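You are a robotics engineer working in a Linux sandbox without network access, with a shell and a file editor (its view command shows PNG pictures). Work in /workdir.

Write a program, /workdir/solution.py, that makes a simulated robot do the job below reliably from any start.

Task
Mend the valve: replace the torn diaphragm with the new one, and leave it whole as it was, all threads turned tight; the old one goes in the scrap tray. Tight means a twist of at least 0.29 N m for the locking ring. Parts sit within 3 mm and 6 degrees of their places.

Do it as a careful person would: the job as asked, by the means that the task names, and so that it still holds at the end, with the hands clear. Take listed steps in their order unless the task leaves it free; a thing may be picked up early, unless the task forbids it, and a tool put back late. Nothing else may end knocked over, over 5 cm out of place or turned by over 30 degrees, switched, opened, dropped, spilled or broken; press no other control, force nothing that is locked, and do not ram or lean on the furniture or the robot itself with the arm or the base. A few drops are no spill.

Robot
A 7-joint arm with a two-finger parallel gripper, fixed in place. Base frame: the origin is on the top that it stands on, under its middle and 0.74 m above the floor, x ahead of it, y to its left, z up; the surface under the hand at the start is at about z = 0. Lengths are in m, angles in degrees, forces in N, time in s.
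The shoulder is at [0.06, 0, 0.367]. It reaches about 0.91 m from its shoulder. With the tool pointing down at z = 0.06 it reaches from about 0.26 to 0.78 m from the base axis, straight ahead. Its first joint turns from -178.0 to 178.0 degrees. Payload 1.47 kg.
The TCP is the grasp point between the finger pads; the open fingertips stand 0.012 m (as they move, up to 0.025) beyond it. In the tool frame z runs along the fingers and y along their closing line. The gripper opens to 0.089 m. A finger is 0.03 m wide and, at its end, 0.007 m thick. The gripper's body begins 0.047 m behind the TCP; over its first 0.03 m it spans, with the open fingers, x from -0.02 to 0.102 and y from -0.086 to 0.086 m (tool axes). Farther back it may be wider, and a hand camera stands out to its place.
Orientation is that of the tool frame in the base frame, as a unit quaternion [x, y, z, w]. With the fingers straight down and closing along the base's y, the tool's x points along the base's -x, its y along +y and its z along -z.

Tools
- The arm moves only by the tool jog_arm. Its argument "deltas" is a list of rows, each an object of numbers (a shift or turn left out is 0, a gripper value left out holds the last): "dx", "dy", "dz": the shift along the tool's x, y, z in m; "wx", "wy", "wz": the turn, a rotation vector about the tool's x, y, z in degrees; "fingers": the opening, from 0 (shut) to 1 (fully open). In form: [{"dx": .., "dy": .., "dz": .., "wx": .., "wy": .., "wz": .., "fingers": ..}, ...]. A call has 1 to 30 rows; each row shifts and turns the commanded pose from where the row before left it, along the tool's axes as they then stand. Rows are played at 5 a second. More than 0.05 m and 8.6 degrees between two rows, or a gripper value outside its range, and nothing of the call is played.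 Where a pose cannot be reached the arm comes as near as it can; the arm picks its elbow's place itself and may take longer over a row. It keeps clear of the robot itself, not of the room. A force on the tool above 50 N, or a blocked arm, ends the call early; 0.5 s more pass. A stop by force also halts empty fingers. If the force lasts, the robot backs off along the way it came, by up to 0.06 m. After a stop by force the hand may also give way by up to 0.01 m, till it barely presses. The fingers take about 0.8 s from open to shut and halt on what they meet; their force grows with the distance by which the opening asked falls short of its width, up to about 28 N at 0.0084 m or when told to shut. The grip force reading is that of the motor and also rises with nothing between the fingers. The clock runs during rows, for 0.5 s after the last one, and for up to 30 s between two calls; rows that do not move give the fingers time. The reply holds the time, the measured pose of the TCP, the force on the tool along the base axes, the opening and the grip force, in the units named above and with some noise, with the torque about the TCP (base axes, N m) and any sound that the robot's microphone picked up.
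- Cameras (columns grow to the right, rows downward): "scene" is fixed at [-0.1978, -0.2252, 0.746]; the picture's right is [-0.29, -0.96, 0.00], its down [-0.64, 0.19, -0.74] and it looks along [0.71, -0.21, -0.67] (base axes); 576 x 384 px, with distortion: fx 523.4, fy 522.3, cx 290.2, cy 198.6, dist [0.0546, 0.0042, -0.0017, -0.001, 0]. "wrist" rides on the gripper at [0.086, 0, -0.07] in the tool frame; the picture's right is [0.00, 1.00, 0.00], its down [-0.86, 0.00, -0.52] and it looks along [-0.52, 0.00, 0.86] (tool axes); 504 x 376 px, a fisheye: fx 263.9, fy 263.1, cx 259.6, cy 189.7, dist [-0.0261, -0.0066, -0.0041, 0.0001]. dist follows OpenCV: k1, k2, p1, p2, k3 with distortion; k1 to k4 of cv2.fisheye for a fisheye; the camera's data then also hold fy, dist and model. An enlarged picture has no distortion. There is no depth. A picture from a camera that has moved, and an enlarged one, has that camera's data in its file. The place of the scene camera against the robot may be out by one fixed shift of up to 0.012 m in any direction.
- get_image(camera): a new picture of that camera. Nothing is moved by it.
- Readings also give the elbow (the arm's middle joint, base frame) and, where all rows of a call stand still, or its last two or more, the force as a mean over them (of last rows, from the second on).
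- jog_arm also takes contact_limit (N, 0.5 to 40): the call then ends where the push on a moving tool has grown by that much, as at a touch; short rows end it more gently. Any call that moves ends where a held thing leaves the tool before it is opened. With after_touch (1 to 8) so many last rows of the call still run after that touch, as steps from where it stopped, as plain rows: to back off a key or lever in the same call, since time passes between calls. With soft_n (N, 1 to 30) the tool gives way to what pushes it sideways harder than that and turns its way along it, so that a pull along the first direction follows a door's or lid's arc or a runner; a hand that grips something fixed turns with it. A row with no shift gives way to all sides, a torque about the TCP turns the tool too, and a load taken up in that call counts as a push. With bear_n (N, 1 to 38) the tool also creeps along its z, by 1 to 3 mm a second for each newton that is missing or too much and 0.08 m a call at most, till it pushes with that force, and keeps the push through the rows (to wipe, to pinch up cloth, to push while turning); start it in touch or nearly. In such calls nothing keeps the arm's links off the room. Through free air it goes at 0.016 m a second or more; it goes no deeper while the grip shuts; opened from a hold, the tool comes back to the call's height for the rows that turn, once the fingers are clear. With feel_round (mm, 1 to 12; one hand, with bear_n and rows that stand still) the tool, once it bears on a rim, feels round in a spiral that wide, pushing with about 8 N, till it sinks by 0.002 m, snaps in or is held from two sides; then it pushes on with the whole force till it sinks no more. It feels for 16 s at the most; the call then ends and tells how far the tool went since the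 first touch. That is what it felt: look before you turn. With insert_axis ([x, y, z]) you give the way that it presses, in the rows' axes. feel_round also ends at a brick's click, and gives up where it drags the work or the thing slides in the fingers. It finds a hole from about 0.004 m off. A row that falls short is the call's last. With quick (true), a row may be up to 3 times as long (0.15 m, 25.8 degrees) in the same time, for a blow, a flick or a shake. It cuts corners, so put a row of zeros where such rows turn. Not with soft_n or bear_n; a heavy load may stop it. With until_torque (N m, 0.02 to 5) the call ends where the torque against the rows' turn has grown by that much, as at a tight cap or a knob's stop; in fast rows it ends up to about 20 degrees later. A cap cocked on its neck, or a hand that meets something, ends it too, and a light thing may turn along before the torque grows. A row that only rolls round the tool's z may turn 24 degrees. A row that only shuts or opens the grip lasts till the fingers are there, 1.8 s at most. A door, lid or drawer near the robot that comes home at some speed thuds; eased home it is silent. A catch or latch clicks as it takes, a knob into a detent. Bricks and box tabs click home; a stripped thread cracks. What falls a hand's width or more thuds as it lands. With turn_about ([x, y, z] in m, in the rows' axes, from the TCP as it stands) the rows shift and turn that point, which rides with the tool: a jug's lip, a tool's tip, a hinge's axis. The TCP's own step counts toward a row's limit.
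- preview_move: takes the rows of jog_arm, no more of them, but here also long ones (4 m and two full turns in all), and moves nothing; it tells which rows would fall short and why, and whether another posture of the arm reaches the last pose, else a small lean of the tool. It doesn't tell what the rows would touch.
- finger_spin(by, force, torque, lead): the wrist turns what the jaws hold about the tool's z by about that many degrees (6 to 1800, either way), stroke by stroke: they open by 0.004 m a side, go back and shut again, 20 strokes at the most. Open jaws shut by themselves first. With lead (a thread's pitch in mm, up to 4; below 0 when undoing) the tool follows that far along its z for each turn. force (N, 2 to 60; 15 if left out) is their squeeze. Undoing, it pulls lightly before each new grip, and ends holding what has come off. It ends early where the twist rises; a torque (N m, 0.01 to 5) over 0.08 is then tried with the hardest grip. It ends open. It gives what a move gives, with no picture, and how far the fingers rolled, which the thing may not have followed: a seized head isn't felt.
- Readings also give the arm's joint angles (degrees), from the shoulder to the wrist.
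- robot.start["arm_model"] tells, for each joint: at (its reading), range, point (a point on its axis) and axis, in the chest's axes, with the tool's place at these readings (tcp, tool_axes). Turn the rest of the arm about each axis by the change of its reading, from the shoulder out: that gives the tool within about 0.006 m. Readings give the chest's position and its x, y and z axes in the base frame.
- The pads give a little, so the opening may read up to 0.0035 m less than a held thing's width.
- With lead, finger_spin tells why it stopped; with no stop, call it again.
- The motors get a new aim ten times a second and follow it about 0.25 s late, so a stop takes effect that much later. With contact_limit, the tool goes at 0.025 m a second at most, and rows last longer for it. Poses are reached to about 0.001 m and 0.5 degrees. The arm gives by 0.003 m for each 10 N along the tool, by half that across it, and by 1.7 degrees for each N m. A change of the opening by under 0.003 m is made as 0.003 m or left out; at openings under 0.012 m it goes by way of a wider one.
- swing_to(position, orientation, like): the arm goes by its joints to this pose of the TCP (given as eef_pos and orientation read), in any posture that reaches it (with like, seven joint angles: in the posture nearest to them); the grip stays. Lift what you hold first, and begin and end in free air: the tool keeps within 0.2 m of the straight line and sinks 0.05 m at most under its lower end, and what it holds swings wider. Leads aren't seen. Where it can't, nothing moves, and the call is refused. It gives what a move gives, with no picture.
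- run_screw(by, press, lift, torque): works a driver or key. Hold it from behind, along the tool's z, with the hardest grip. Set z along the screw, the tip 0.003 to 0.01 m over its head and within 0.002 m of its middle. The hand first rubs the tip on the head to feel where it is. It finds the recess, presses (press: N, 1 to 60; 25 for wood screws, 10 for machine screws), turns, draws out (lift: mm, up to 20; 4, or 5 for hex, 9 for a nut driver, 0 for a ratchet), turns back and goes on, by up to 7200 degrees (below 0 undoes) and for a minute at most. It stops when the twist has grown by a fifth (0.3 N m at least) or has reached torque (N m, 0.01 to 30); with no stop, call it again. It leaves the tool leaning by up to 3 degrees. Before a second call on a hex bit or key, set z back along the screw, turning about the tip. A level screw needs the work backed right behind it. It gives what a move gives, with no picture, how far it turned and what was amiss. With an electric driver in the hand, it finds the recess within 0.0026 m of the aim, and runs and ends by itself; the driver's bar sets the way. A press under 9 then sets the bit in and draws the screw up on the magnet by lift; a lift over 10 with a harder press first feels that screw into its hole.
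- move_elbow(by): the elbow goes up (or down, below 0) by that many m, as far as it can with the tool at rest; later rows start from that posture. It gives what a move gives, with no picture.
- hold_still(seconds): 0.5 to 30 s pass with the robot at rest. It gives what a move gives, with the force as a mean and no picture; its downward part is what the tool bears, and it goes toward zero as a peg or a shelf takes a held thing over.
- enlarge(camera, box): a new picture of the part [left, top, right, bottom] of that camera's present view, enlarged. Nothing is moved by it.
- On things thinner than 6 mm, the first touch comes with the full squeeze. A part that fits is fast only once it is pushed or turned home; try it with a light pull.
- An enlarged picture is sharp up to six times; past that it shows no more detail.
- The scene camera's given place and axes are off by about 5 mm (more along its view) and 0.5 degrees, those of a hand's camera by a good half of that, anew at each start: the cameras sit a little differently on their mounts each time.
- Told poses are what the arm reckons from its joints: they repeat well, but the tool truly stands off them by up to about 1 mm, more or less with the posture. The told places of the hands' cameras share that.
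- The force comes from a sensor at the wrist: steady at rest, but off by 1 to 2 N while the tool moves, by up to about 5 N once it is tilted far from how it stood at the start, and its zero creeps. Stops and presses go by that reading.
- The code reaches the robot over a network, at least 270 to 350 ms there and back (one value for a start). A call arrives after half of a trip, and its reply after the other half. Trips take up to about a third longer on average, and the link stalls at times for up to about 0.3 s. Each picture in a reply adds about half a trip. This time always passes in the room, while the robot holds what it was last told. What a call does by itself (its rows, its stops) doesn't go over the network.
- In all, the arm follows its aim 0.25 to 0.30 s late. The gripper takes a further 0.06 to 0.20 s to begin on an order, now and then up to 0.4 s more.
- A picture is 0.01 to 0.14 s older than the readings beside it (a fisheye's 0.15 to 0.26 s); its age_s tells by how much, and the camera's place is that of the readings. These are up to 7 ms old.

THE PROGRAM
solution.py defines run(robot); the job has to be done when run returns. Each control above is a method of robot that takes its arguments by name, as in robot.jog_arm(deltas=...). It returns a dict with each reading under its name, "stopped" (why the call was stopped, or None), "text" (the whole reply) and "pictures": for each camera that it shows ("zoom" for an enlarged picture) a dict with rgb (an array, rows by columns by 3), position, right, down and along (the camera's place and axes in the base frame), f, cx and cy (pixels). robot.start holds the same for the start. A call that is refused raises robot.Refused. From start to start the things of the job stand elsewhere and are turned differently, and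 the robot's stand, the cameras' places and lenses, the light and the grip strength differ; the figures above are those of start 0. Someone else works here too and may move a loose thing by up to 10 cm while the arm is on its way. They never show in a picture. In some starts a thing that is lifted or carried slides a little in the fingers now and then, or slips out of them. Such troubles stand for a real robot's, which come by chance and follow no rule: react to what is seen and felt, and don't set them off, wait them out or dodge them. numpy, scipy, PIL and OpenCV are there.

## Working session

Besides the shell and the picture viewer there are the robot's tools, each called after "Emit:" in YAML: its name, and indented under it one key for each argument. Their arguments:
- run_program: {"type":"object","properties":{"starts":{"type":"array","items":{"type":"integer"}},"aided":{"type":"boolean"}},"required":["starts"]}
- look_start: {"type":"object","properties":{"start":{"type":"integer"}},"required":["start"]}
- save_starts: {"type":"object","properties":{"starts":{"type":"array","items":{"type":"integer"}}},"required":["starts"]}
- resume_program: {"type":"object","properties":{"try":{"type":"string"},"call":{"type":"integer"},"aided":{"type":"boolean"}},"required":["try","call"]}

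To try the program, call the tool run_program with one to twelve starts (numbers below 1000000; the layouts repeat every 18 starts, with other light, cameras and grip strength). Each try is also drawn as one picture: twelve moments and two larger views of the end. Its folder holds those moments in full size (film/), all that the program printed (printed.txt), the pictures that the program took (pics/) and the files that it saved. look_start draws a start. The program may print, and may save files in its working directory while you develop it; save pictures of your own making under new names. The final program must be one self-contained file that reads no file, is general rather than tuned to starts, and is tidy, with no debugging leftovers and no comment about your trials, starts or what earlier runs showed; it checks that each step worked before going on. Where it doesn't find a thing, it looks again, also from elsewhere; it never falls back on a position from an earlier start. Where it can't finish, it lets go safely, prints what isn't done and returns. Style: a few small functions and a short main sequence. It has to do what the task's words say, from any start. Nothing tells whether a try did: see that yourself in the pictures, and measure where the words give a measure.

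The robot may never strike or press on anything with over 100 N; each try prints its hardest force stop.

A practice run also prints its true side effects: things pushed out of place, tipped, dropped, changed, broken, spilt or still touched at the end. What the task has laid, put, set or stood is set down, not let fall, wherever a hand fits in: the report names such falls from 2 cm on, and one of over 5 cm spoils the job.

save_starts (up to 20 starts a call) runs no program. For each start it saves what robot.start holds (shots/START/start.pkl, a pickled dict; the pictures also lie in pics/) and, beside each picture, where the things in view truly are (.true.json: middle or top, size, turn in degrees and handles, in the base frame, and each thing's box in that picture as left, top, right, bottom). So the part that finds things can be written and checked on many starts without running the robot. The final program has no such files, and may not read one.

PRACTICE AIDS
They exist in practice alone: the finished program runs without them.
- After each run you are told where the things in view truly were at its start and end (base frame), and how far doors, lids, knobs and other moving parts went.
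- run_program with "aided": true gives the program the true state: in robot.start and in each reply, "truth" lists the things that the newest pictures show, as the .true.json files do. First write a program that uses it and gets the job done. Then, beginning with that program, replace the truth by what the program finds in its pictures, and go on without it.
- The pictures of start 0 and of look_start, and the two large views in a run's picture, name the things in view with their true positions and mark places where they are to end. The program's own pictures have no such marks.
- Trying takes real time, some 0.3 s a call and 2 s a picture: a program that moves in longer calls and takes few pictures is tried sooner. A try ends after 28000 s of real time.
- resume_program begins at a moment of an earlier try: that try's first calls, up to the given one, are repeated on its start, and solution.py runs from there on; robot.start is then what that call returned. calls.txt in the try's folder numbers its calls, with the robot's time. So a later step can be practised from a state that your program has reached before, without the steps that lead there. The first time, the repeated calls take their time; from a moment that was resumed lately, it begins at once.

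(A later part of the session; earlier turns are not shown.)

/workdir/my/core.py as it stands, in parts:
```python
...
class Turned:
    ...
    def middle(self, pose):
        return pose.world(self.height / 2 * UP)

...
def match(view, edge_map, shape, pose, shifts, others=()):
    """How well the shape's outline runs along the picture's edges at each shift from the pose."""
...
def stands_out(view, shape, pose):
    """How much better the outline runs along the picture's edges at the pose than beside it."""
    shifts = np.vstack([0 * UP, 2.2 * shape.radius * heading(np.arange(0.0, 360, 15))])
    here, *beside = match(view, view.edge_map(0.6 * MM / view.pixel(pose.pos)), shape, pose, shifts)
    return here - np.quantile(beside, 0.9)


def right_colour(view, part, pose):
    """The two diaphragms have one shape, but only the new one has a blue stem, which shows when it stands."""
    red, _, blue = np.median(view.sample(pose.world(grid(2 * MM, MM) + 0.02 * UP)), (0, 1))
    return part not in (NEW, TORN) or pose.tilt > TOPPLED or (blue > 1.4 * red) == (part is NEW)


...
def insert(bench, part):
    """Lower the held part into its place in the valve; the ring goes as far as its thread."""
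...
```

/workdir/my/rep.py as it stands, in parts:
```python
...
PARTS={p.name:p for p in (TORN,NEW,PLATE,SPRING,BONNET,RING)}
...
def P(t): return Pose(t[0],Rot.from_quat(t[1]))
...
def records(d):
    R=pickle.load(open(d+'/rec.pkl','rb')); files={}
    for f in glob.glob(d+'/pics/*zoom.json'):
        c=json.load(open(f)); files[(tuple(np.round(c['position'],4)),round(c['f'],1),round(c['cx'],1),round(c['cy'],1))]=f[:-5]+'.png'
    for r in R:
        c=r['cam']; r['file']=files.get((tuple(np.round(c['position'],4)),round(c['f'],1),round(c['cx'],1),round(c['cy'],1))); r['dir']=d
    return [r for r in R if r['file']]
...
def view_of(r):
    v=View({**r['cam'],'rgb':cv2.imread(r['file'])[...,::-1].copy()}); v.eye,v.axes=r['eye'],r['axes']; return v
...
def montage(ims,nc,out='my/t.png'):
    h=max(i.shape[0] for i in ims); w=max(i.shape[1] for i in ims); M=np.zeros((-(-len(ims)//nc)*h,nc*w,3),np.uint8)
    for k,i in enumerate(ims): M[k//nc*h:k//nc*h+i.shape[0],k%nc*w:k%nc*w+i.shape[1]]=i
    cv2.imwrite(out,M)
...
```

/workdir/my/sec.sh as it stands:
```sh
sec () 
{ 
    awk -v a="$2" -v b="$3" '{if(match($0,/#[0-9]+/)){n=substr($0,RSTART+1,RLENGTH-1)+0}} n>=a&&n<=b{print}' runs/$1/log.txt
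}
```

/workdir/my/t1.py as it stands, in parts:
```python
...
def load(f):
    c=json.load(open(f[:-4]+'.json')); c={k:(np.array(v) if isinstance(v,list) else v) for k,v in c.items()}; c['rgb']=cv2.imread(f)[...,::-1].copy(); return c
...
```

```bash
cd /workdir; ls runs/034_start170/pics | grep png | sort -n | awk -F_ '$1>845&&$1<880' | tr '\n' ' '; cat my/rep.py | head -40
```

```text
847_zoom.png 853_zoom.png 858_zoom.png 869_zoom.png 871_zoom.png 875_zoom.png import sys; sys.path.insert(0,'my')
from core import *
import pickle,glob,json,os
PARTS={p.name:p for p in (TORN,NEW,PLATE,SPRING,BONNET,RING)}
def shape_of(n): return Jaws(n) if isinstance(n,float) else BODY if n=='body' else WHOLE_VALVE if n=='whole' else PARTS[n].shape
def P(t): return Pose(t[0],Rot.from_quat(t[1]))
def foot(t):
    h={'locking ring':.024,'valve bonnet':.041,'valve spring':.014,'support plate':.014}.get(t['name'],.022); return np.array(t['centre'])-[0,0,h/2]
def fmt(v): return '['+' '.join(f'{x*1000:.1f}' for x in v)+']'
def records(d):
    R=pickle.load(open(d+'/rec.pkl','rb')); files={}
    for f in glob.glob(d+'/pics/*zoom.json'):
        c=json.load(open(f)); files[(tuple(np.round(c['position'],4)),round(c['f'],1),round(c['cx'],1),round(c['cy'],1))]=f[:-5]+'.png'
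    for r in R:
        c=r['cam']; r['file']=files.get((tuple(np.round(c['position'],4)),round(c['f'],1),round(c['cx'],1),round(c['cy'],1))); r['dir']=d
    return [r for r in R if r['file']]
def rshape(r): return Squeezed(shape_of(r['name']),r['squeeze']) if r.get('squeeze',1)!=1 else shape_of(r['name'])
def view_of(r):
    v=View({**r['cam'],'rgb':cv2.imread(r['file'])[...,::-1].copy()}); v.eye,v.axes=r['eye'],r['axes']; return v
def others_of(r): return [(shape_of(n),P((p,q))) for n,p,q in r['others']]
def overlay(v,S,pose,others,text='',scale=1.2):
    im=cv2.resize(v.picture['rgb'][...,::-1].copy(),None,fx=scale,fy=scale,interpolation=cv2.INTER_CUBIC)
    pts,al=outline(v,S,pose,others,1.2*MM)
    if len(pts):
        reach=0.4*max(MM,3*v.pixel(pose.pos)); _,o,c=nearest_edges(v,pts,al,reach)
        for u,ok in zip((v.project(pts)+.5)*scale-.5,(abs(o)<reach/2)&(c>0.3)): cv2.circle(im,tuple(np.round(u*16).astype(int)),12,(0,255,0) if ok else (0,0,255),-1,cv2.LINE_AA,4)
    cv2.putText(im,text,(3,14),0,0.5,(0,255,255),1); return im
def montage(ims,nc,out='my/t.png'):
    h=max(i.shape[0] for i in ims); w=max(i.shape[1] for i in ims); M=np.zeros((-(-len(ims)//nc)*h,nc*w,3),np.uint8)
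    for k,i in enumerate(ims): M[k//nc*h:k//nc*h+i.shape[0],k%nc*w:k%nc*w+i.shape[1]]=i
    cv2.imwrite(out,M)
if __name__=='__main__':
    ims=[]; sc=float(os.environ.get('S',1.1))
    for a in sys.argv[2:]:
        if a.startswith('runs/'): R=records(a); continue
        n,_,key=a.partition(':')
        for r in R:
            if r['n']==int(n) and key in r['name']:
                ims.append(overlay(view_of(r),rshape(r),P(r['pose']),others_of(r),f"{r['dir'][5:]} {r['n']} {r['name']} {r['share']:.2f}",sc)); break
    montage(ims,int(sys.argv[1]))
```

```bash
cd /workdir; python3 - <<'EOF'
import sys; sys.path.insert(0,'my')
from rep import *
R=records('runs/034_start170'); ims=[]
for n in (856,863,907,922,339,1564):
    r=[r for r in R if r['n']==n]
    if r: ims.append(cv2.resize(cv2.imread(r[0]['file']),(400,400))); cv2.putText(ims[-1],str(n),(3,14),0,0.5,(0,255,255),1)
montage(ims,3,'/tmp/a.png')
EOF
```

```text
(no output)
```

View /tmp/a.png

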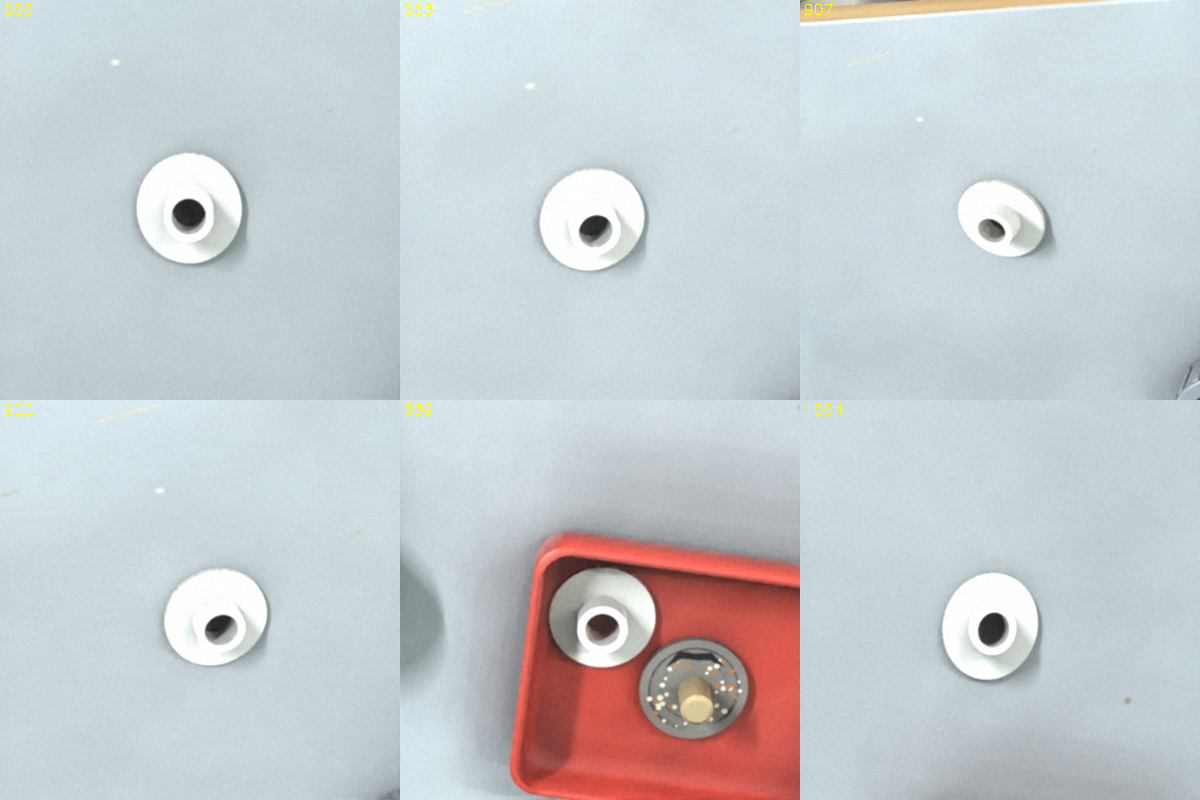

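```bash
cd /workdir; ls my; ls -d runs/02[6-9]* runs/03* | tr '\n' ' '; cat > my/recog_collect.py <<'EOF'
import sys; sys.path.insert(0,'my')
from rep import *
import collections
out=[]
for d in sorted(glob.glob('runs/029_*')+glob.glob('runs/03*_*')):
    if not os.path.exists(d+'/rec.pkl'): continue
    G=collections.defaultdict(list)
    for r in records(d):
        if r['who'][0]=='lying_pose': G[r['n']].append(r)
    for n,rs in G.items():
        v=view_of(rs[0]); part=PARTS[rs[0]['name']]; t=rs[0]['truth']; fits=[]
        if not t: continue
        for r in rs:
            g,p=P(r['guess']),P(r['pose']); rr,zz=part.shape.corners
            low=p.pos[2]+np.min(zz*np.cos(np.radians(p.tilt))-rr*np.sin(np.radians(p.tilt)))
            fits.append(dict(gt=round(g.tilt),tilt=p.tilt,share=r['share'],con=stands_out(v,part.shape,p),col=right_colour(v,part,p),low=low,err=part.shape.middle(p)-t['centre'],pose=r['pose']))
        out.append(dict(d=d,n=n,name=part.name,tt=t['tilt'],tc=t['centre'],fits=fits,file=rs[0]['file']))
pickle.dump(out,open('/tmp/recog.pkl','wb')); print(len(out))
EOF
time python3 my/recog_collect.py
```

```text
aided.py
build.sh
bundle.py
bundle2.py
bundle2_b.py
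bundle_b.py
coil.py
core.py
core_v1.py
core_v2.py
core_v3.py
core_v4.py
d
dev.py
drops.py
dsum.sh
dump.py
e1.py
ed.py
jsum.py
lib.py
m_scene0.png
m_scene1.png
m_wrist0.png
m_wrist1.png
mont.py
mount13.pkl
rep.py
rows.pkl
sec.sh
show.sh
stats.py
sum.sh
t.png
t1.py
t10.py
t11.py
t12.py
t13.py
t14.py
t15.py
t16.py
t17.py
t2.py
t20.py
t21.py
t22.py
t23.py
t24.py
t25.py
t3.py
t4.py
t5.py
t6.py
t7.py
t8.py
t9.py
tile.py
vis.py
runs/026_start0 runs/027_start129 runs/027_start130 runs/027_start131 runs/027_start132 runs/027_start133 runs/027_start134 runs/027_start135 runs/027_start136 runs/028_start129 runs/028_start130 runs/028_start131 runs/028_start136 runs/029_start115 runs/029_start121 runs/029_start137 runs/029_start138 runs/029_start139 runs/029_start140 runs/029_start141 runs/029_start142 runs/029_start143 runs/029_start144 runs/029_start145 runs/029_start146 runs/030_start147 runs/030_start148 runs/030_start149 runs/030_start150 runs/030_start151 runs/030_start152 runs/031_start153 runs/031_start154 runs/031_start155 runs/031_start156 runs/031_start157 runs/031_start158 runs/032_start140 runs/032_start159 runs/032_start160 runs/032_start161 runs/033_start162 runs/033_start163 runs/033_start164 runs/033_start165 runs/033_start166 runs/033_start167 runs/034_start168 runs/034_start169 runs/034_start170 runs/034_start171 runs/034_start172 runs/034_start173 819
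real	2m9.647s
user	1m51.656s
sys	0m13.462s
```

```bash
cd /workdir; cat > my/recog_eval.py <<'EOF'
import sys; sys.path.insert(0,'my')
from rep import *
import collections
D=pickle.load(open('/tmp/recog.pkl','rb'))
def right(e,f):
    tt=e['tt']; dt=abs(f['tilt']-tt)
    if e['name']=='valve spring': dt=min(dt,abs(180-f['tilt']-tt))
    return np.hypot(*f['err'][:2])<0.006 and dt<14
def ev(hints={},up=0.1,lean=0.2,sink=0,free=0.0015,con=0.18,show=None,fl=0):
    C=collections.defaultdict(collections.Counter)
    for e in D:
        p=PARTS[e['name']]
        if e['tc'][2]>0.04: continue
        present=min(np.hypot(*f['err'][:2]) for f in e['fits'])<0.012
        fs=[f for f in e['fits'] if f['share']>hints.get(e['name'].split()[-1],p.hint) and f['con']>con and f['col']]
        sc=lambda f: f['share']+f['con']-(up if f['gt']==0 else 0 if f['gt'] in p.toppled else lean)-sink*max(-f['low']-free,0)-fl*max(f['low']-free,0)
        f=max(fs,key=sc,default=None)
        k=('miss' if f is None else 'ok' if right(e,f) else 'wrong') if present else ('fp' if f else 'tn')
        C[e['name']][k]+=1
        if show and k in show: print(e['d'][5:],e['n'],e['name'],k,'true',e['tt'],e['tc'][2],*( [f['gt'],round(f['tilt']),round(f['share'],2),round(f['con'],2),round(f['low']*1e3,1)] if f else []),'| best right',[(g['gt'],round(g['share'],2),round(float(g['con']),2),round(g['low']*1e3,1)) for g in sorted([g for g in e['fits'] if right(e,g)],key=sc)[-1:]])
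    print({k.split()[-1]:' '.join(f"{a}{c[a]}" for a in('ok','wrong','miss','fp','tn')) for k,c in C.items()})
if __name__=='__main__':
    np.set_printoptions(legacy='1.25')
    ev()
    for s in (20,40,80):
        for up in (0,0.05,0.1): print(s,up,end=' '); ev(sink=s,up=up)
    for h in (0.5,0.45,0.4,0.35): print(h,end=' '); ev({'plate':h,'diaphragm':h},sink=40,up=0.05)
EOF
python3 my/recog_eval.py
```

```text
{'spring': 'ok132 wrong7 miss0 fp33 tn11', 'plate': 'ok185 wrong27 miss23 fp29 tn46', 'diaphragm': 'ok114 wrong5 miss11 fp12 tn49', 'bonnet': 'ok31 wrong1 miss0 fp11 tn1', 'ring': 'ok31 wrong0 miss1 fp28 tn8'}
20 0 {'spring': 'ok133 wrong6 miss0 fp33 tn11', 'plate': 'ok200 wrong12 miss23 fp29 tn46', 'diaphragm': 'ok114 wrong5 miss11 fp12 tn49', 'bonnet': 'ok31 wrong1 miss0 fp11 tn1', 'ring': 'ok31 wrong0 miss1 fp28 tn8'}
20 0.05 {'spring': 'ok132 wrong7 miss0 fp33 tn11', 'plate': 'ok196 wrong16 miss23 fp29 tn46', 'diaphragm': 'ok114 wrong5 miss11 fp12 tn49', 'bonnet': 'ok31 wrong1 miss0 fp11 tn1', 'ring': 'ok31 wrong0 miss1 fp28 tn8'}
20 0.1 {'spring': 'ok132 wrong7 miss0 fp33 tn11', 'plate': 'ok192 wrong20 miss23 fp29 tn46', 'diaphragm': 'ok114 wrong5 miss11 fp12 tn49', 'bonnet': 'ok31 wrong1 miss0 fp11 tn1', 'ring': 'ok31 wrong0 miss1 fp28 tn8'}
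40 0 {'spring': 'ok133 wrong6 miss0 fp33 tn11', 'plate': 'ok202 wrong10 miss23 fp29 tn46', 'diaphragm': 'ok114 wrong5 miss11 fp12 tn49', 'bonnet': 'ok31 wrong1 miss0 fp11 tn1', 'ring': 'ok31 wrong0 miss1 fp28 tn8'}
40 0.05 {'spring': 'ok132 wrong7 miss0 fp33 tn11', 'plate': 'ok201 wrong11 miss23 fp29 tn46', 'diaphragm': 'ok114 wrong5 miss11 fp12 tn49', 'bonnet': 'ok31 wrong1 miss0 fp11 tn1', 'ring': 'ok31 wrong0 miss1 fp28 tn8'}
40 0.1 {'spring': 'ok132 wrong7 miss0 fp33 tn11', 'plate': 'ok197 wrong15 miss23 fp29 tn46', 'diaphragm': 'ok114 wrong5 miss11 fp12 tn49', 'bonnet': 'ok31 wrong1 miss0 fp11 tn1', 'ring': 'ok31 wrong0 miss1 fp28 tn8'}
80 0 {'spring': 'ok133 wrong6 miss0 fp33 tn11', 'plate': 'ok205 wrong7 miss23 fp29 tn46', 'diaphragm': 'ok114 wrong5 miss11 fp12 tn49', 'bonnet': 'ok31 wrong1 miss0 fp11 tn1', 'ring': 'ok31 wrong0 miss1 fp28 tn8'}
80 0.05 {'spring': 'ok132 wrong7 miss0 fp33 tn11', 'plate': 'ok205 wrong7 miss23 fp29 tn46', 'diaphragm': 'ok114 wrong5 miss11 fp12 tn49', 'bonnet': 'ok31 wrong1 miss0 fp11 tn1', 'ring': 'ok31 wrong0 miss1 fp28 tn8'}
80 0.1 {'spring': 'ok132 wrong7 miss0 fp33 tn11', 'plate': 'ok204 wrong8 miss23 fp29 tn46', 'diaphragm': 'ok114 wrong5 miss11 fp12 tn49', 'bonnet': 'ok31 wrong1 miss0 fp11 tn1', 'ring': 'ok31 wrong0 miss1 fp28 tn8'}
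0.5 {'spring': 'ok132 wrong7 miss0 fp33 tn11', 'plate': 'ok214 wrong16 miss5 fp42 tn33', 'diaphragm': 'ok115 wrong7 miss8 fp14 tn47', 'bonnet': 'ok31 wrong1 miss0 fp11 tn1', 'ring': 'ok31 wrong0 miss1 fp28 tn8'}
0.45 {'spring': 'ok132 wrong7 miss0 fp33 tn11', 'plate': 'ok217 wrong16 miss2 fp47 tn28', 'diaphragm': 'ok116 wrong9 miss5 fp16 tn45', 'bonnet': 'ok31 wrong1 miss0 fp11 tn1', 'ring': 'ok31 wrong0 miss1 fp28 tn8'}
0.4 {'spring': 'ok132 wrong7 miss0 fp33 tn11', 'plate': 'ok217 wrong18 miss0 fp57 tn18', 'diaphragm': 'ok122 wrong6 miss2 fp37 tn24', 'bonnet': 'ok31 wrong1 miss0 fp11 tn1', 'ring': 'ok31 wrong0 miss1 fp28 tn8'}
0.35 {'spring': 'ok132 wrong7 miss0 fp33 tn11', 'plate': 'ok216 wrong19 miss0 fp67 tn8', 'diaphragm': 'ok125 wrong4 miss1 fp51 tn10', 'bonnet': 'ok31 wrong1 miss0 fp11 tn1', 'ring': 'ok31 wrong0 miss1 fp28 tn8'}
```

```bash
cd /workdir; cat > /tmp/v.py <<'EOF'
import sys; sys.path.insert(0,'my')
from recog_eval import *
ims=[]
for e in D:
    if e['name'] not in sys.argv[1].split(',') or e['tc'][2]>0.04: continue
    present=min(np.hypot(*f['err'][:2]) for f in e['fits'])<0.012
    fs=[f for f in e['fits'] if f['share']>float(sys.argv[2]) and f['con']>0.18 and f['col']]
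    if not present and fs:
        f=max(fs,key=lambda f:f['share']+f['con'])
        im=cv2.resize(cv2.imread(e['file']),(150,150)); cv2.putText(im,f"{e['d'][-3:]} {e['n']}",(2,10),0,0.38,(0,0,255),1); cv2.putText(im,f"{f['share']:.2f} {f['con']:.2f} {f['tilt']:.0f} {f['low']*1e3:.0f}",(2,145),0,0.38,(0,0,255),1); ims.append(im)
montage(ims[:60],10,'/tmp/a.png')
EOF
python3 /tmp/v.py 'support plate' 0.45
```

```text
(no output)
```

View /tmp/a.png

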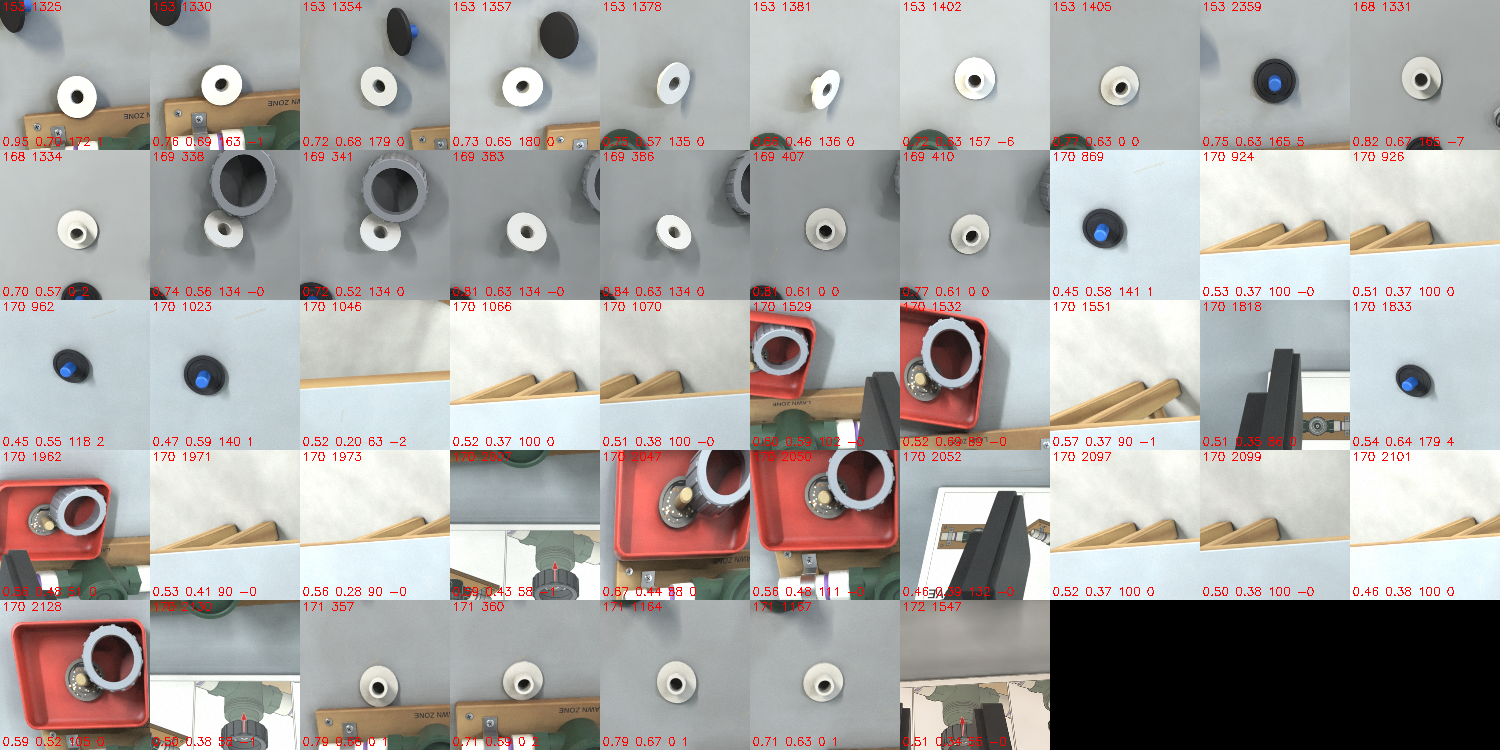

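```bash
cd /workdir; cat > my/margins.py <<'EOF'
import re,glob,sys,collections,numpy as np
S=collections.defaultdict(list); W=collections.defaultdict(list)
for d in sum((glob.glob(a) for a in sys.argv[1:]),[]):
    try: L=open(d+'/log.txt').read().split('\n')
    except: continue
    for l in L:
        m=re.match(r'\s+SEE #(\d+) (.*?) (\w+)<(\w+) share (\S+) at \[(.*?)\] tilt (\S+) dguess \[(.*?)\](?: err \[(.*?)\] ttilt (\S+))?',l)
        if not m or m[3]=='lying_pose': continue
        pos=np.array(m[6].split(),float); key=(m[2],m[3],'valve' if pos[2]>50 and m[3]!='look_at_load' else '')
        good=True
        if m[9]:
            e=np.array(m[9].split(),float); tt=float(m[10]); good=np.hypot(*e[:2])<4 and (tt<15 or m[2]=='valve spring' and tt>165)
        (S if good else W)[key].append((float(m[5]),d[5:]+':'+m[1]))
for k in sorted(S):
    s=sorted(S[k]); w=sorted(W[k],reverse=True)
    print(f'{" ".join(k):42s} n{len(s):4d} med {s[len(s)//2][0]:.2f} low',' '.join(f'{a:.2f}' for a,b in s[:4]),s[0][1],'| absent n',len(w),' '.join(f'{a:.2f}' for a,b in w[:4]),w[0][1] if w else '')
EOF
python3 my/margins.py 'runs/029_*' 'runs/03*'
```

```text
locking ring is_seated valve               n  20 med 0.77 low 0.70 0.71 0.75 0.76 029_start141:485 | absent n 0  
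locking ring look_at_load                  n  21 med 0.74 low 0.67 0.68 0.68 0.68 029_start141:418 | absent n 0  
locking ring reach_round                   n 120 med 0.74 low 0.63 0.65 0.65 0.66 034_start171:771 | absent n 5 0.76 0.71 0.03 0.01 031_start154:592
locking ring reach_round valve             n  80 med 0.79 low 0.72 0.72 0.73 0.73 030_start148:23 | absent n 0  
locking ring recognise                     n  63 med 0.40 low 0.11 0.12 0.13 0.13 029_start139:369 | absent n 1599 0.59 0.55 0.53 0.53 030_start150:726
locking ring set_down                      n  56 med 0.73 low 0.63 0.64 0.66 0.67 030_start151:105 | absent n 2 0.72 0.72 034_start169:375
new diaphragm is_seated valve              n  20 med 0.94 low 0.79 0.81 0.87 0.88 033_start162:274 | absent n 0  
new diaphragm look_at_load                 n  20 med 0.64 low 0.50 0.55 0.58 0.58 033_start166:261 | absent n 0  
new diaphragm reach_round                  n 168 med 0.87 low 0.79 0.79 0.80 0.80 030_start151:1288 | absent n 7 0.95 0.93 0.89 0.88 030_start151:374
new diaphragm recognise                    n 134 med 0.35 low 0.21 0.21 0.23 0.24 030_start148:1198 | absent n 1648 0.83 0.83 0.82 0.82 030_start152:574
new diaphragm set_down                     n  31 med 0.89 low 0.85 0.86 0.86 0.86 030_start148:1233 | absent n 3 0.93 0.88 0.87 034_start169:549
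new diaphragm survey                       n  28 med 0.81 low 0.64 0.72 0.73 0.74 030_start148:6 | absent n 12 0.95 0.87 0.87 0.86 033_start165:6
support plate is_seated valve              n  20 med 0.91 low 0.86 0.88 0.89 0.89 033_start166:312 | absent n 0  
support plate look_at_load                 n  24 med 0.82 low 0.76 0.76 0.76 0.77 029_start146:337 | absent n 0  
support plate reach_round                  n 287 med 0.83 low 0.00 0.57 0.60 0.63 033_start166:274 | absent n 16 0.87 0.85 0.84 0.84 031_start153:1411
support plate reach_round valve            n  78 med 0.89 low 0.80 0.82 0.83 0.84 034_start171:162 | absent n 0  
support plate recognise                    n 379 med 0.44 low 0.11 0.14 0.14 0.14 029_start140:216 | absent n 1792 0.94 0.94 0.94 0.91 030_start152:322
support plate set_down                     n  91 med 0.84 low 0.69 0.77 0.77 0.77 034_start170:1627 | absent n 3 0.85 0.84 0.81 031_start153:1438
torn diaphragm look_at_load                n   4 med 0.72 low 0.66 0.67 0.72 0.87 033_start166:219 | absent n 0  
torn diaphragm reach_round valve           n  76 med 0.90 low 0.84 0.85 0.85 0.85 030_start151:205 | absent n 0  
torn diaphragm set_down                    n  38 med 0.93 low 0.91 0.91 0.91 0.91 029_start141:247 | absent n 0  
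valve bonnet is_seated valve               n  20 med 0.83 low 0.77 0.79 0.81 0.82 029_start141:399 | absent n 0  
valve bonnet look_at_load                  n  22 med 0.85 low 0.80 0.81 0.82 0.82 029_start145:384 | absent n 0  
valve bonnet reach_round                   n 112 med 0.84 low 0.77 0.78 0.79 0.79 034_start171:705 | absent n 6 0.87 0.84 0.84 0.83 031_start154:531
valve bonnet reach_round valve             n  80 med 0.81 low 0.73 0.74 0.75 0.75 034_start171:114 | absent n 0  
valve bonnet recognise                     n  12 med 0.67 low 0.22 0.23 0.61 0.63 030_start148:764 | absent n 1155 0.70 0.70 0.69 0.69 030_start151:642
valve bonnet set_down                      n  56 med 0.86 low 0.80 0.80 0.80 0.81 034_start171:124 | absent n 1 0.87 031_start153:1514
valve spring is_seated valve               n  20 med 0.78 low 0.66 0.70 0.72 0.73 033_start166:374 | absent n 0  
valve spring look_at_load                  n  24 med 0.76 low 0.60 0.67 0.69 0.71 029_start144:364 | absent n 0  
valve spring reach_round                   n 305 med 0.76 low 0.53 0.56 0.58 0.60 030_start149:646 | absent n 28 0.84 0.84 0.83 0.82 031_start156:1210
valve spring reach_round valve             n  78 med 0.79 low 0.65 0.65 0.68 0.68 030_start149:173 | absent n 0  
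valve spring recognise                     n 232 med 0.46 low 0.22 0.23 0.24 0.25 030_start148:276 | absent n 2166 0.55 0.55 0.55 0.54 030_start150:910
valve spring set_down                      n 101 med 0.73 low 0.60 0.61 0.61 0.61 030_start151:275 | absent n 0  
whole calibrate valve                      n 160 med 0.79 low 0.69 0.71 0.71 0.71 030_start151:10 | absent n 0  
whole find_valve valve                     n  86 med 0.64 low 0.30 0.32 0.32 0.41 034_start168:0 | absent n 0  
```

```bash
cd /workdir; grep -E "SEE.*support plate (reach_round|set_down)" runs/034_start170/log.txt | awk '{print $2,$5,$7}' | sort -k3 -n | head -12 | tr '\n' ';'; echo; . my/sec.sh; sec 033_start166 268 276 | cut -c1-200; echo; grep -hE "SEE.*(reach_round|set_down|search)<" runs/029_*/log.txt runs/03*/log.txt | awk '{for(i=1;i<=NF;i++) if($i=="share") s=$(i+1); if(s<0.6) print $3,$4,$5,s}' | sort -k1,3 -k4n | awk '{k=$1" "$2" "$3; a[k]=a[k]" "$4} END{for(k in a) print k":"a[k]}' | cut -c1-400
```

```text
#405 reach_round<reach_round 0.60;#794 reach_round<reach_round 0.67;#1449 reach_round<reach_round 0.68;#1627 set_down<park 0.69;#2189 reach_round<reach_round 0.69;#400 reach_round<reach_round 0.72;#789 reach_round<reach_round 0.72;#1794 reach_round<reach_round 0.73;#1606 reach_round<reach_round 0.75;#2183 reach_round<reach_round 0.75;#316 reach_round<reach_round 0.75;#1598 reach_round<reach_round 0.76;
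   #268 t446.7 zoom seconds=0.5 p[480.9 -269.1 133.5] w28.1 F[0.6, -0.4, 0.1] M-0.03 J[-51, 24, 19, 121, -14, 36, 114]  
  SEE #269 new diaphragm is_seated<fit share 0.95 at [480.4 -269.9 65.7] tilt 0.1 dguess [-0.4 -0.8 -0.3] err [0.4 0.1 -0.3] ttilt 0
STEP fit support plate call 269
   #270 t448.9 1  p[480.9 -269.1 133.4] w31.9 F[0.3, -0.4, 0.1] M-0.03 J[-51, 24, 19, 121, -14, 36, 114]  
   #271 t451.2 7  p[301.4 -357.7 133.5] w31.9 F[0.1, -0.1, 0.2] M-0.01 J[-72, 14, 16, 136, -8, 29, 86]  
   #272 t455.3 9 contact_limit=5 p[301.9 -357.7 51.7] w31.9 F[0.1, -0.2, 0.2] M-0.02 J[-67, 27, 9, 135, -14, 17, 92]  
   #273 t456.7 zoom seconds=0.5 p[301.7 -357.5 51.8] w31.9 F[0.3, -0.3, 0.3] M-0.02 J[-67, 27, 9, 135, -14, 17, 92]  
  SEE #274 support plate reach_round<reach_round share 0.00 at [301.2 -358.1 0.0] tilt 0.0 dguess [0.0 0.0 0.0] err [0.2 -0.1 0.0] ttilt 0
SEARCH support plate 274
   #275 t461.3 15  p[301.6 -357.5 340.0] w31.9 F[0.3, -0.5, 0.1] M-0.01 J[-71, -8, 15, 123, 2, 64, 79]  
   #276 t462.6 zoom seconds=0.5 p[301.7 -357.6 339.7] w31.9 F[0.2, -0.4, 0.1] M-0.01 J[-71, -7, 15, 123, 2, 64, 79]  
      MOVED support plate [301.0 -358.0 0.0]->[222.0 -380.0 0.0] tilt 0

valve bonnet search<_bsearch: 0.06 0.07 0.07 0.07 0.08 0.08 0.09 0.09 0.09 0.09 0.09 0.10 0.11 0.11 0.11 0.11 0.11 0.11 0.11 0.12 0.12 0.12 0.12 0.13 0.13 0.13 0.13 0.13 0.13 0.14 0.14 0.14 0.14 0.15 0.16 0.16 0.16 0.16 0.16 0.17 0.17 0.17 0.17 0.17 0.17 0.17 0.18 0.18 0.18 0.18 0.18 0.18 0.18 0.18 0.18 0.18 0.20 0.26 0.26 0.26
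valve spring search<_bsearch: 0.00 0.00 0.00 0.00 0.00 0.00 0.00 0.00 0.00 0.00 0.00 0.00 0.00 0.00 0.00 0.00 0.00 0.00 0.00 0.00 0.00 0.00 0.00 0.00 0.00 0.00 0.00 0.00 0.00 0.00 0.00 0.00 0.00 0.00 0.00 0.00 0.00 0.00 0.07 0.08 0.08 0.09 0.09 0.10 0.10 0.10 0.10 0.11 0.11 0.11 0.11 0.11 0.11 0.12 0.12 0.12 0.13 0.13 0.13 0.13 0.13 0.14 0.14 0.14 0.14 0.14 0.15 0.15 0.15 0.15 0.15 0.15 0.16 0.16 
support plate reach_round<take: 0.57
locking ring search<_bsearch: 0.13 0.13 0.13 0.13 0.14 0.14 0.14 0.14 0.14 0.15 0.15 0.15 0.15 0.15 0.16 0.17 0.18 0.18 0.18 0.18 0.19 0.19 0.19 0.19 0.20 0.20 0.20 0.20 0.20 0.21 0.21 0.21 0.21 0.22 0.23 0.23 0.23 0.24 0.24 0.24 0.24 0.24 0.25 0.25 0.26 0.28
valve bonnet reach_round<take: 0.00 0.12
new diaphragm reach_round<take: 0.01
locking ring reach_round<reach_round: 0.03
valve spring reach_round<reach_round: 0.01 0.04 0.58
support plate search<_bsearch: 0.00 0.00 0.00 0.00 0.00 0.00 0.00 0.00 0.00 0.00 0.00 0.00 0.00 0.00 0.00 0.00 0.00 0.00 0.00 0.00 0.00 0.00 0.00 0.00 0.00 0.00 0.00 0.00 0.00 0.00 0.00 0.00 0.00 0.00 0.00 0.00 0.00 0.00 0.00 0.00 0.00 0.00 0.00 0.00 0.01 0.02 0.03 0.07 0.07 0.07 0.07 0.07 0.07 0.07 0.08 0.08 0.08 0.08 0.09 0.09 0.10 0.10 0.10 0.11 0.11 0.11 0.11 0.11 0.11 0.12 0.12 0.12 0.12 0.12
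support plate reach_round<reach_round: 0.00 0.00 0.01 0.37 0.38
valve spring reach_round<take: 0.00 0.00 0.01 0.01 0.53 0.56
new diaphragm search<_bsearch: 0.00 0.00 0.00 0.00 0.00 0.00 0.00 0.00 0.00 0.00 0.00 0.00 0.00 0.00 0.00 0.00 0.00 0.00 0.00 0.00 0.03 0.04 0.05 0.05 0.08 0.10 0.10 0.11 0.11 0.11 0.11 0.11 0.12 0.12 0.12 0.12 0.12 0.12 0.13 0.13 0.13 0.13 0.13 0.13 0.13 0.13 0.13 0.14 0.14 0.14 0.14 0.14 0.14 0.14 0.14 0.14 0.15 0.15 0.15 0.15 0.15 0.15 0.15 0.16 0.16 0.16 0.16 0.16 0.16 0.16 0.16 0.16 0.16 0.16
locking ring reach_round<take: 0.00 0.01
```

```bash
cd /workdir; grep -HE "SEE.* search<" runs/029_*/log.txt runs/03*/log.txt | awk '{for(i=1;i<=NF;i++) if($i=="share") s=$(i+1); if(s>0.33) print}' | sed 's/log.txt: *SEE//; s/search<_bsearch//; s/runs.//' | cut -c1-170 | head -40; cat > /tmp/v2.py <<'EOF'
import sys; sys.path.insert(0,'my')
from recog_eval import *
np.set_printoptions(legacy='1.25')
ev({'plate':0.45,'diaphragm':0.45},sink=80,up=0.05,show=('wrong','miss'))
for fl in (10,20,40): ev({'plate':0.45,'diaphragm':0.45},sink=80,up=0.05,fl=fl)
for free in (0.0005,0.001,0.002): ev({'plate':0.45,'diaphragm':0.45},sink=80,up=0.05,free=free)
EOF
python3 /tmp/v2.py
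```

```text
029_start140/ #252 support plate  share 0.35 at [411.7 -200.7 69.7] tilt 0.3 dguess [1.5 -2.5 -0.3] err [-24.4 206.3 66.7] ttilt 9
029_start140/ #291 support plate  share 0.36 at [411.2 -198.9 68.8] tilt 2.4 dguess [1.0 -0.7 -1.2] err [-24.5 208.1 65.8] ttilt 9
029_start140/ #343 support plate  share 0.40 at [411.9 -200.5 70.2] tilt 0.5 dguess [1.8 -2.3 0.2] err [-24.0 206.5 67.2] ttilt 9
029_start140/ #382 support plate  share 0.34 at [411.2 -199.4 69.1] tilt 2.6 dguess [1.1 -1.1 -0.9] err [-24.4 207.7 66.1] ttilt 9
029_start140/ #434 support plate  share 0.37 at [411.6 -200.7 69.7] tilt 0.3 dguess [1.4 -2.5 -0.3] err [-24.5 206.3 66.7] ttilt 9
030_start151/ #1400 new diaphragm  share 0.43 at [411.0 -197.8 66.8] tilt 2.8 dguess [0.8 0.1 0.8] err [28.4 49.6 57.8] ttilt 32
030_start151/ #1497 new diaphragm  share 0.36 at [410.9 -197.8 66.5] tilt 2.7 dguess [0.8 0.2 0.5] err [28.2 49.7 57.4] ttilt 32
030_start151/ #1605 new diaphragm  share 0.39 at [410.8 -197.6 66.3] tilt 2.5 dguess [0.6 0.4 0.3] err [28.1 49.8 57.3] ttilt 32
030_start152/ #1928 new diaphragm  share 0.36 at [410.6 -197.2 67.9] tilt 2.6 dguess [0.6 0.6 1.9] err [113.1 121.9 43.9] ttilt 0
031_start155/ #1189 new diaphragm  share 0.41 at [392.9 -358.4 -0.5] tilt 3.9 dguess [1.0 1.1 -0.5] err [7.2 -78.7 -0.5] ttilt 131
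031_start155/ #1276 new diaphragm  share 0.37 at [393.9 -360.5 -1.5] tilt 3.1 dguess [2.0 -1.0 -1.5] err [18.4 131.8 -1.5] ttilt 131
034_start170/ #505 new diaphragm  share 0.41 at [424.1 -553.6 0.5] tilt 2.7 dguess [0.3 3.7 0.5] err [5.6 -166.3 0.5] ttilt 132
034_start172/ #462 new diaphragm  share 0.36 at [220.2 -315.8 -0.1] tilt 0.9 dguess [1.2 -0.7 -0.1] err [-23.8 149.1 -0.1] ttilt 131
034_start172/ #541 new diaphragm  share 0.48 at [218.7 -314.3 -2.3] tilt 3.9 dguess [-0.3 0.7 -2.3] err [-24.6 150.6 -2.3] ttilt 131
034_start172/ #606 new diaphragm  share 0.36 at [293.6 -511.5 0.7] tilt 0.8 dguess [0.7 -2.1 0.7] err [49.5 -46.5 0.7] ttilt 131
034_start172/ #608 new diaphragm  share 0.35 at [219.2 -314.2 -1.4] tilt 1.2 dguess [0.2 0.8 -1.4] err [-24.7 151.0 -1.4] ttilt 131
034_start172/ #667 new diaphragm  share 0.39 at [219.8 -314.9 -0.3] tilt 1.3 dguess [0.8 0.1 -0.3] err [-24.5 150.0 -0.3] ttilt 131
034_start172/ #747 new diaphragm  share 0.36 at [220.8 -315.5 0.4] tilt 2.0 dguess [1.8 -0.5 0.4] err [-22.9 149.4 0.4] ttilt 131
031_start153 273 valve spring wrong true 140 0.016 0 0 0.62 0.53 0.0 | best right []
031_start153 276 valve spring wrong true 140 0.016 0 0 0.57 0.56 0.0 | best right []
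031_start153 552 new diaphragm wrong true 131 0.011 131 133 0.48 0.52 0.5 | best right [(131, 0.41, 0.56, -0.2)]
031_start153 706 new diaphragm wrong true 131 0.011 131 133 0.5 0.51 0.6 | best right [(131, 0.46, 0.54, -0.5)]
031_start153 866 new diaphragm wrong true 131 0.011 131 133 0.53 0.51 0.5 | best right [(131, 0.42, 0.55, -0.4)]
031_start153 1130 valve spring wrong true 167 0.009 90 88 0.54 0.3 0.3 | best right [(0, 0.44, 0.45, 0.1)]
031_start154 858 valve spring wrong true 140 0.017 0 0 0.65 0.49 0.1 | best right []
031_start154 861 valve spring wrong true 140 0.017 0 0 0.55 0.5 0.0 | best right []
031_start155 876 valve bonnet wrong true 109 0.018 85 88 0.32 0.24 -0.1 | best right []
031_start155 1067 valve spring wrong true 142 0.017 0 0 0.65 0.51 0.1 | best right []
031_start155 1070 valve spring wrong true 142 0.017 0 0 0.58 0.59 0.1 | best right []
031_start155 1196 new diaphragm miss true 131 0.011 | best right [(131, 0.3, 0.24, -0.6)]
031_start155 1235 new diaphragm wrong true 131 0.011 55 49 0.59 0.42 0.2 | best right [(131, 0.42, 0.49, -0.9)]
034_start170 356 support plate wrong true 0 0.011 180 172 0.91 0.76 -4.2 | best right [(0, 0.77, 0.69, 4.0)]
034_start170 376 support plate wrong true 0 0.011 180 175 0.85 0.75 -3.7 | best right [(0, 0.74, 0.67, 3.7)]
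034_start170 449 new diaphragm miss true 132 0.011 | best right [(131, 0.38, 0.42, -0.2)]
034_start170 494 new diaphragm wrong true 132 0.011 55 61 0.48 0.41 -0.7 | best right [(131, 0.43, 0.44, -0.7)]
034_start170 563 new diaphragm miss true 132 0.011 | best right [(131, 0.4, 0.43, -0.1)]
034_start170 922 support plate wrong true 0 0.007 133 129 0.53 0.5 -1.1 | best right [(0, 0.52, 0.5, 0.7)]
034_start170 1051 support plate miss true 0 0.007 | best right [(0, 0.44, 0.43, 0.9)]
034_start170 1079 support plate wrong true 0 0.007 180 179 0.56 0.57 -3.0 | best right [(0, 0.46, 0.5, 1.8)]
034_start170 1082 support plate wrong true 0 0.007 133 140 0.47 0.55 -1.2 | best right [(0, 0.54, 0.48, 0.7)]
034_start170 1248 locking ring miss true 4 0.018 | best right [(10, 0.32, 0.54, 0.7)]
034_start170 1908 support plate miss true 0 0.007 | best right [(0, 0.44, 0.44, 1.7)]
034_start170 1934 support plate wrong true 0 0.007 180 177 0.94 0.75 -5.2 | best right [(0, 0.71, 0.6, 1.9)]
034_start170 1958 support plate wrong true 0 0.007 133 136 0.47 0.51 -0.8 | best right [(0, 0.49, 0.45, 1.6)]
034_start172 438 new diaphragm miss true 131 0.011 | best right [(131, 0.44, 0.19, 0.2)]
034_start172 473 new diaphragm wrong true 131 0.011 55 49 0.56 0.34 0.1 | best right [(131, 0.43, 0.43, 0.0)]
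034_start172 480 new diaphragm wrong true 131 0.011 55 49 0.57 0.39 0.2 | best right [(131, 0.39, 0.32, 0.6)]
034_start172 602 new diaphragm wrong true 131 0.011 55 48 0.61 0.4 0.3 | best right [(131, 0.41, 0.44, -0.6)]
034_start172 649 new diaphragm wrong true 131 0.011 115 113 0.49 0.38 -2.3 | best right [(131, 0.39, 0.44, -0.1)]
034_start172 692 new diaphragm miss true 131 0.011 | best right [(131, 0.38, 0.41, 0.1)]
{'spring': 'ok132 wrong7 miss0 fp33 tn11', 'plate': 'ok226 wrong7 miss2 fp47 tn28', 'diaphragm': 'ok116 wrong9 miss5 fp16 tn45', 'bonnet': 'ok31 wrong1 miss0 fp11 tn1', 'ring': 'ok31 wrong0 miss1 fp28 tn8'}
{'spring': 'ok132 wrong7 miss0 fp33 tn11', 'plate': 'ok226 wrong7 miss2 fp47 tn28', 'diaphragm': 'ok116 wrong9 miss5 fp16 tn45', 'bonnet': 'ok31 wrong1 miss0 fp11 tn1', 'ring': 'ok31 wrong0 miss1 fp28 tn8'}
{'spring': 'ok132 wrong7 miss0 fp33 tn11', 'plate': 'ok226 wrong7 miss2 fp47 tn28', 'diaphragm': 'ok116 wrong9 miss5 fp16 tn45', 'bonnet': 'ok31 wrong1 miss0 fp11 tn1', 'ring': 'ok31 wrong0 miss1 fp28 tn8'}
{'spring': 'ok132 wrong7 miss0 fp33 tn11', 'plate': 'ok225 wrong8 miss2 fp47 tn28', 'diaphragm': 'ok116 wrong9 miss5 fp16 tn45', 'bonnet': 'ok31 wrong1 miss0 fp11 tn1', 'ring': 'ok31 wrong0 miss1 fp28 tn8'}
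{'spring': 'ok132 wrong7 miss0 fp33 tn11', 'plate': 'ok228 wrong5 miss2 fp47 tn28', 'diaphragm': 'ok116 wrong9 miss5 fp16 tn45', 'bonnet': 'ok31 wrong1 miss0 fp11 tn1', 'ring': 'ok31 wrong0 miss1 fp28 tn8'}
{'spring': 'ok132 wrong7 miss0 fp33 tn11', 'plate': 'ok226 wrong7 miss2 fp47 tn28', 'diaphragm': 'ok116 wrong9 miss5 fp16 tn45', 'bonnet': 'ok31 wrong1 miss0 fp11 tn1', 'ring': 'ok31 wrong0 miss1 fp28 tn8'}
{'spring': 'ok132 wrong7 miss0 fp33 tn11', 'plate': 'ok223 wrong10 miss2 fp47 tn28', 'diaphragm': 'ok116 wrong9 miss5 fp16 tn45', 'bonnet': 'ok31 wrong1 miss0 fp11 tn1', 'ring': 'ok31 wrong0 miss1 fp28 tn8'}
```

```bash
cd /workdir; cat > /tmp/v3.py <<'EOF'
import sys; sys.path.insert(0,'my')
from recog_eval import *
ims=[]
for name in ('support plate','new diaphragm','valve spring','valve bonnet','locking ring'):
    p=PARTS[name]; T=[]; F=[]
    sc=lambda f: f['share']+f['con']-(0.05 if f['gt']==0 else 0 if f['gt'] in p.toppled else 0.2)-80*max(-f['low']-0.0005,0)
    for e in D:
        if e['name']!=name or e['tc'][2]>0.04: continue
        present=min(np.hypot(*f['err'][:2]) for f in e['fits'])<0.012
        f=max([f for f in e['fits'] if f['col'] and f['con']>0.18],key=sc,default=None)
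        if f: (T if present else F).append((sc(f),e,f))
    T.sort(key=lambda a:a[0]); F.sort(key=lambda a:a[0])
    print(name,'true low',' '.join(f"{s:.2f}{'' if right(e,f) else 'x'}" for s,e,f in T[:22]))
    print('    false',' '.join(f'{s:.2f}' for s,e,f in F))
    for s,e,f in [x for x in F if (0.72 if name[0] in 'sn' else 0.45)<x[0]<1.05][:20]:
        im=cv2.resize(cv2.imread(e['file']),(150,150)); cv2.putText(im,f"{e['d'][-3:]} {e['n']} {name.split()[1]}",(2,10),0,0.38,(0,0,255),1); cv2.putText(im,f"{s:.2f} t{f['tilt']:.0f}",(2,145),0,0.45,(0,0,255),1); ims.append(im)
montage(ims[:60],10,'/tmp/a.png')
EOF
python3 /tmp/v3.py
```

```text
support plate true low 0.83 0.83 0.91 0.91 0.91 0.92 0.93x 0.94 0.94 0.94 0.95 0.96 0.96x 0.96 0.96 0.96 0.97x 0.97 0.97 0.97 0.98 0.98
    false 0.31 0.37 0.37 0.38 0.42 0.44 0.44 0.48 0.50 0.50 0.51 0.51 0.52 0.52 0.55 0.56 0.56 0.59 0.59 0.60 0.62 0.63 0.64 0.64 0.65 0.65 0.66 0.68 0.69 0.69 0.69 0.69 0.70 0.72 0.73 0.73 0.77 0.81 0.84 0.85 0.85 0.91 0.91 0.93 0.97 0.99 1.01 1.01 1.03 1.06 1.12 1.17 1.18 1.18 1.21 1.23 1.24 1.29 1.30 1.32 1.33 1.36 1.37 1.38 1.38 1.40 1.40 1.41 1.43 1.43 1.47 1.64
new diaphragm true low 0.54 0.63 0.76x 0.78 0.81 0.83 0.83 0.84 0.86 0.86 0.89 1.00x 1.00x 1.02 1.03 1.05 1.05x 1.06 1.08 1.12 1.16 1.17
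    false 0.32 0.37 0.37 0.40 0.40 0.41 0.41 0.44 0.45 0.46 0.47 0.47 0.48 0.48 0.48 0.50 0.50 0.51 0.51 0.51 0.53 0.54 0.56 0.56 0.56 0.56 0.56 0.57 0.59 0.60 0.61 0.61 0.62 0.64 0.64 0.67 0.67 0.69 0.70 0.71 0.72 0.75 0.75 0.77 0.79 0.79 0.80 0.83 0.87 1.00 1.20 1.28 1.28 1.30 1.46 1.48 1.49 1.52 1.53 1.58
valve spring true low 0.57 0.63 0.64 0.66 0.67 0.69 0.69 0.70 0.70 0.70 0.71 0.72 0.73 0.74 0.74 0.75 0.76 0.76 0.76 0.76 0.77 0.77
    false 0.48 0.49 0.51 0.52 0.53 0.55 0.57 0.57 0.57 0.57 0.57 0.58 0.58 0.58 0.59 0.60 0.60 0.61 0.61 0.61 0.64 0.64 0.65 0.65 0.69 0.70 0.77 0.77 0.77 0.83 0.92 1.03 1.13
valve bonnet true low 0.37x 0.69 0.69 0.92 1.05 1.13 1.17 1.18 1.20 1.20 1.21 1.22 1.23 1.23 1.24 1.24 1.25 1.25 1.25 1.26 1.26 1.27
    false 0.34 0.37 0.38 0.38 0.40 0.41 0.42 0.57 0.58 1.24 1.33
locking ring true low 0.66 0.74 0.84 0.97 0.97 1.00 1.02 1.04 1.05 1.08 1.09 1.09 1.10 1.12 1.15 1.16 1.18 1.20 1.20 1.21 1.22 1.23
    false 0.40 0.44 0.44 0.57 0.58 0.59 0.59 0.60 0.62 0.64 0.65 0.70 0.71 0.72 0.73 0.73 0.74 0.75 0.78 0.79 0.81 0.82 0.84 0.89 0.91 0.91 0.94 0.94 0.95 1.02 1.04 1.11 1.14 1.15 1.16 1.25
```

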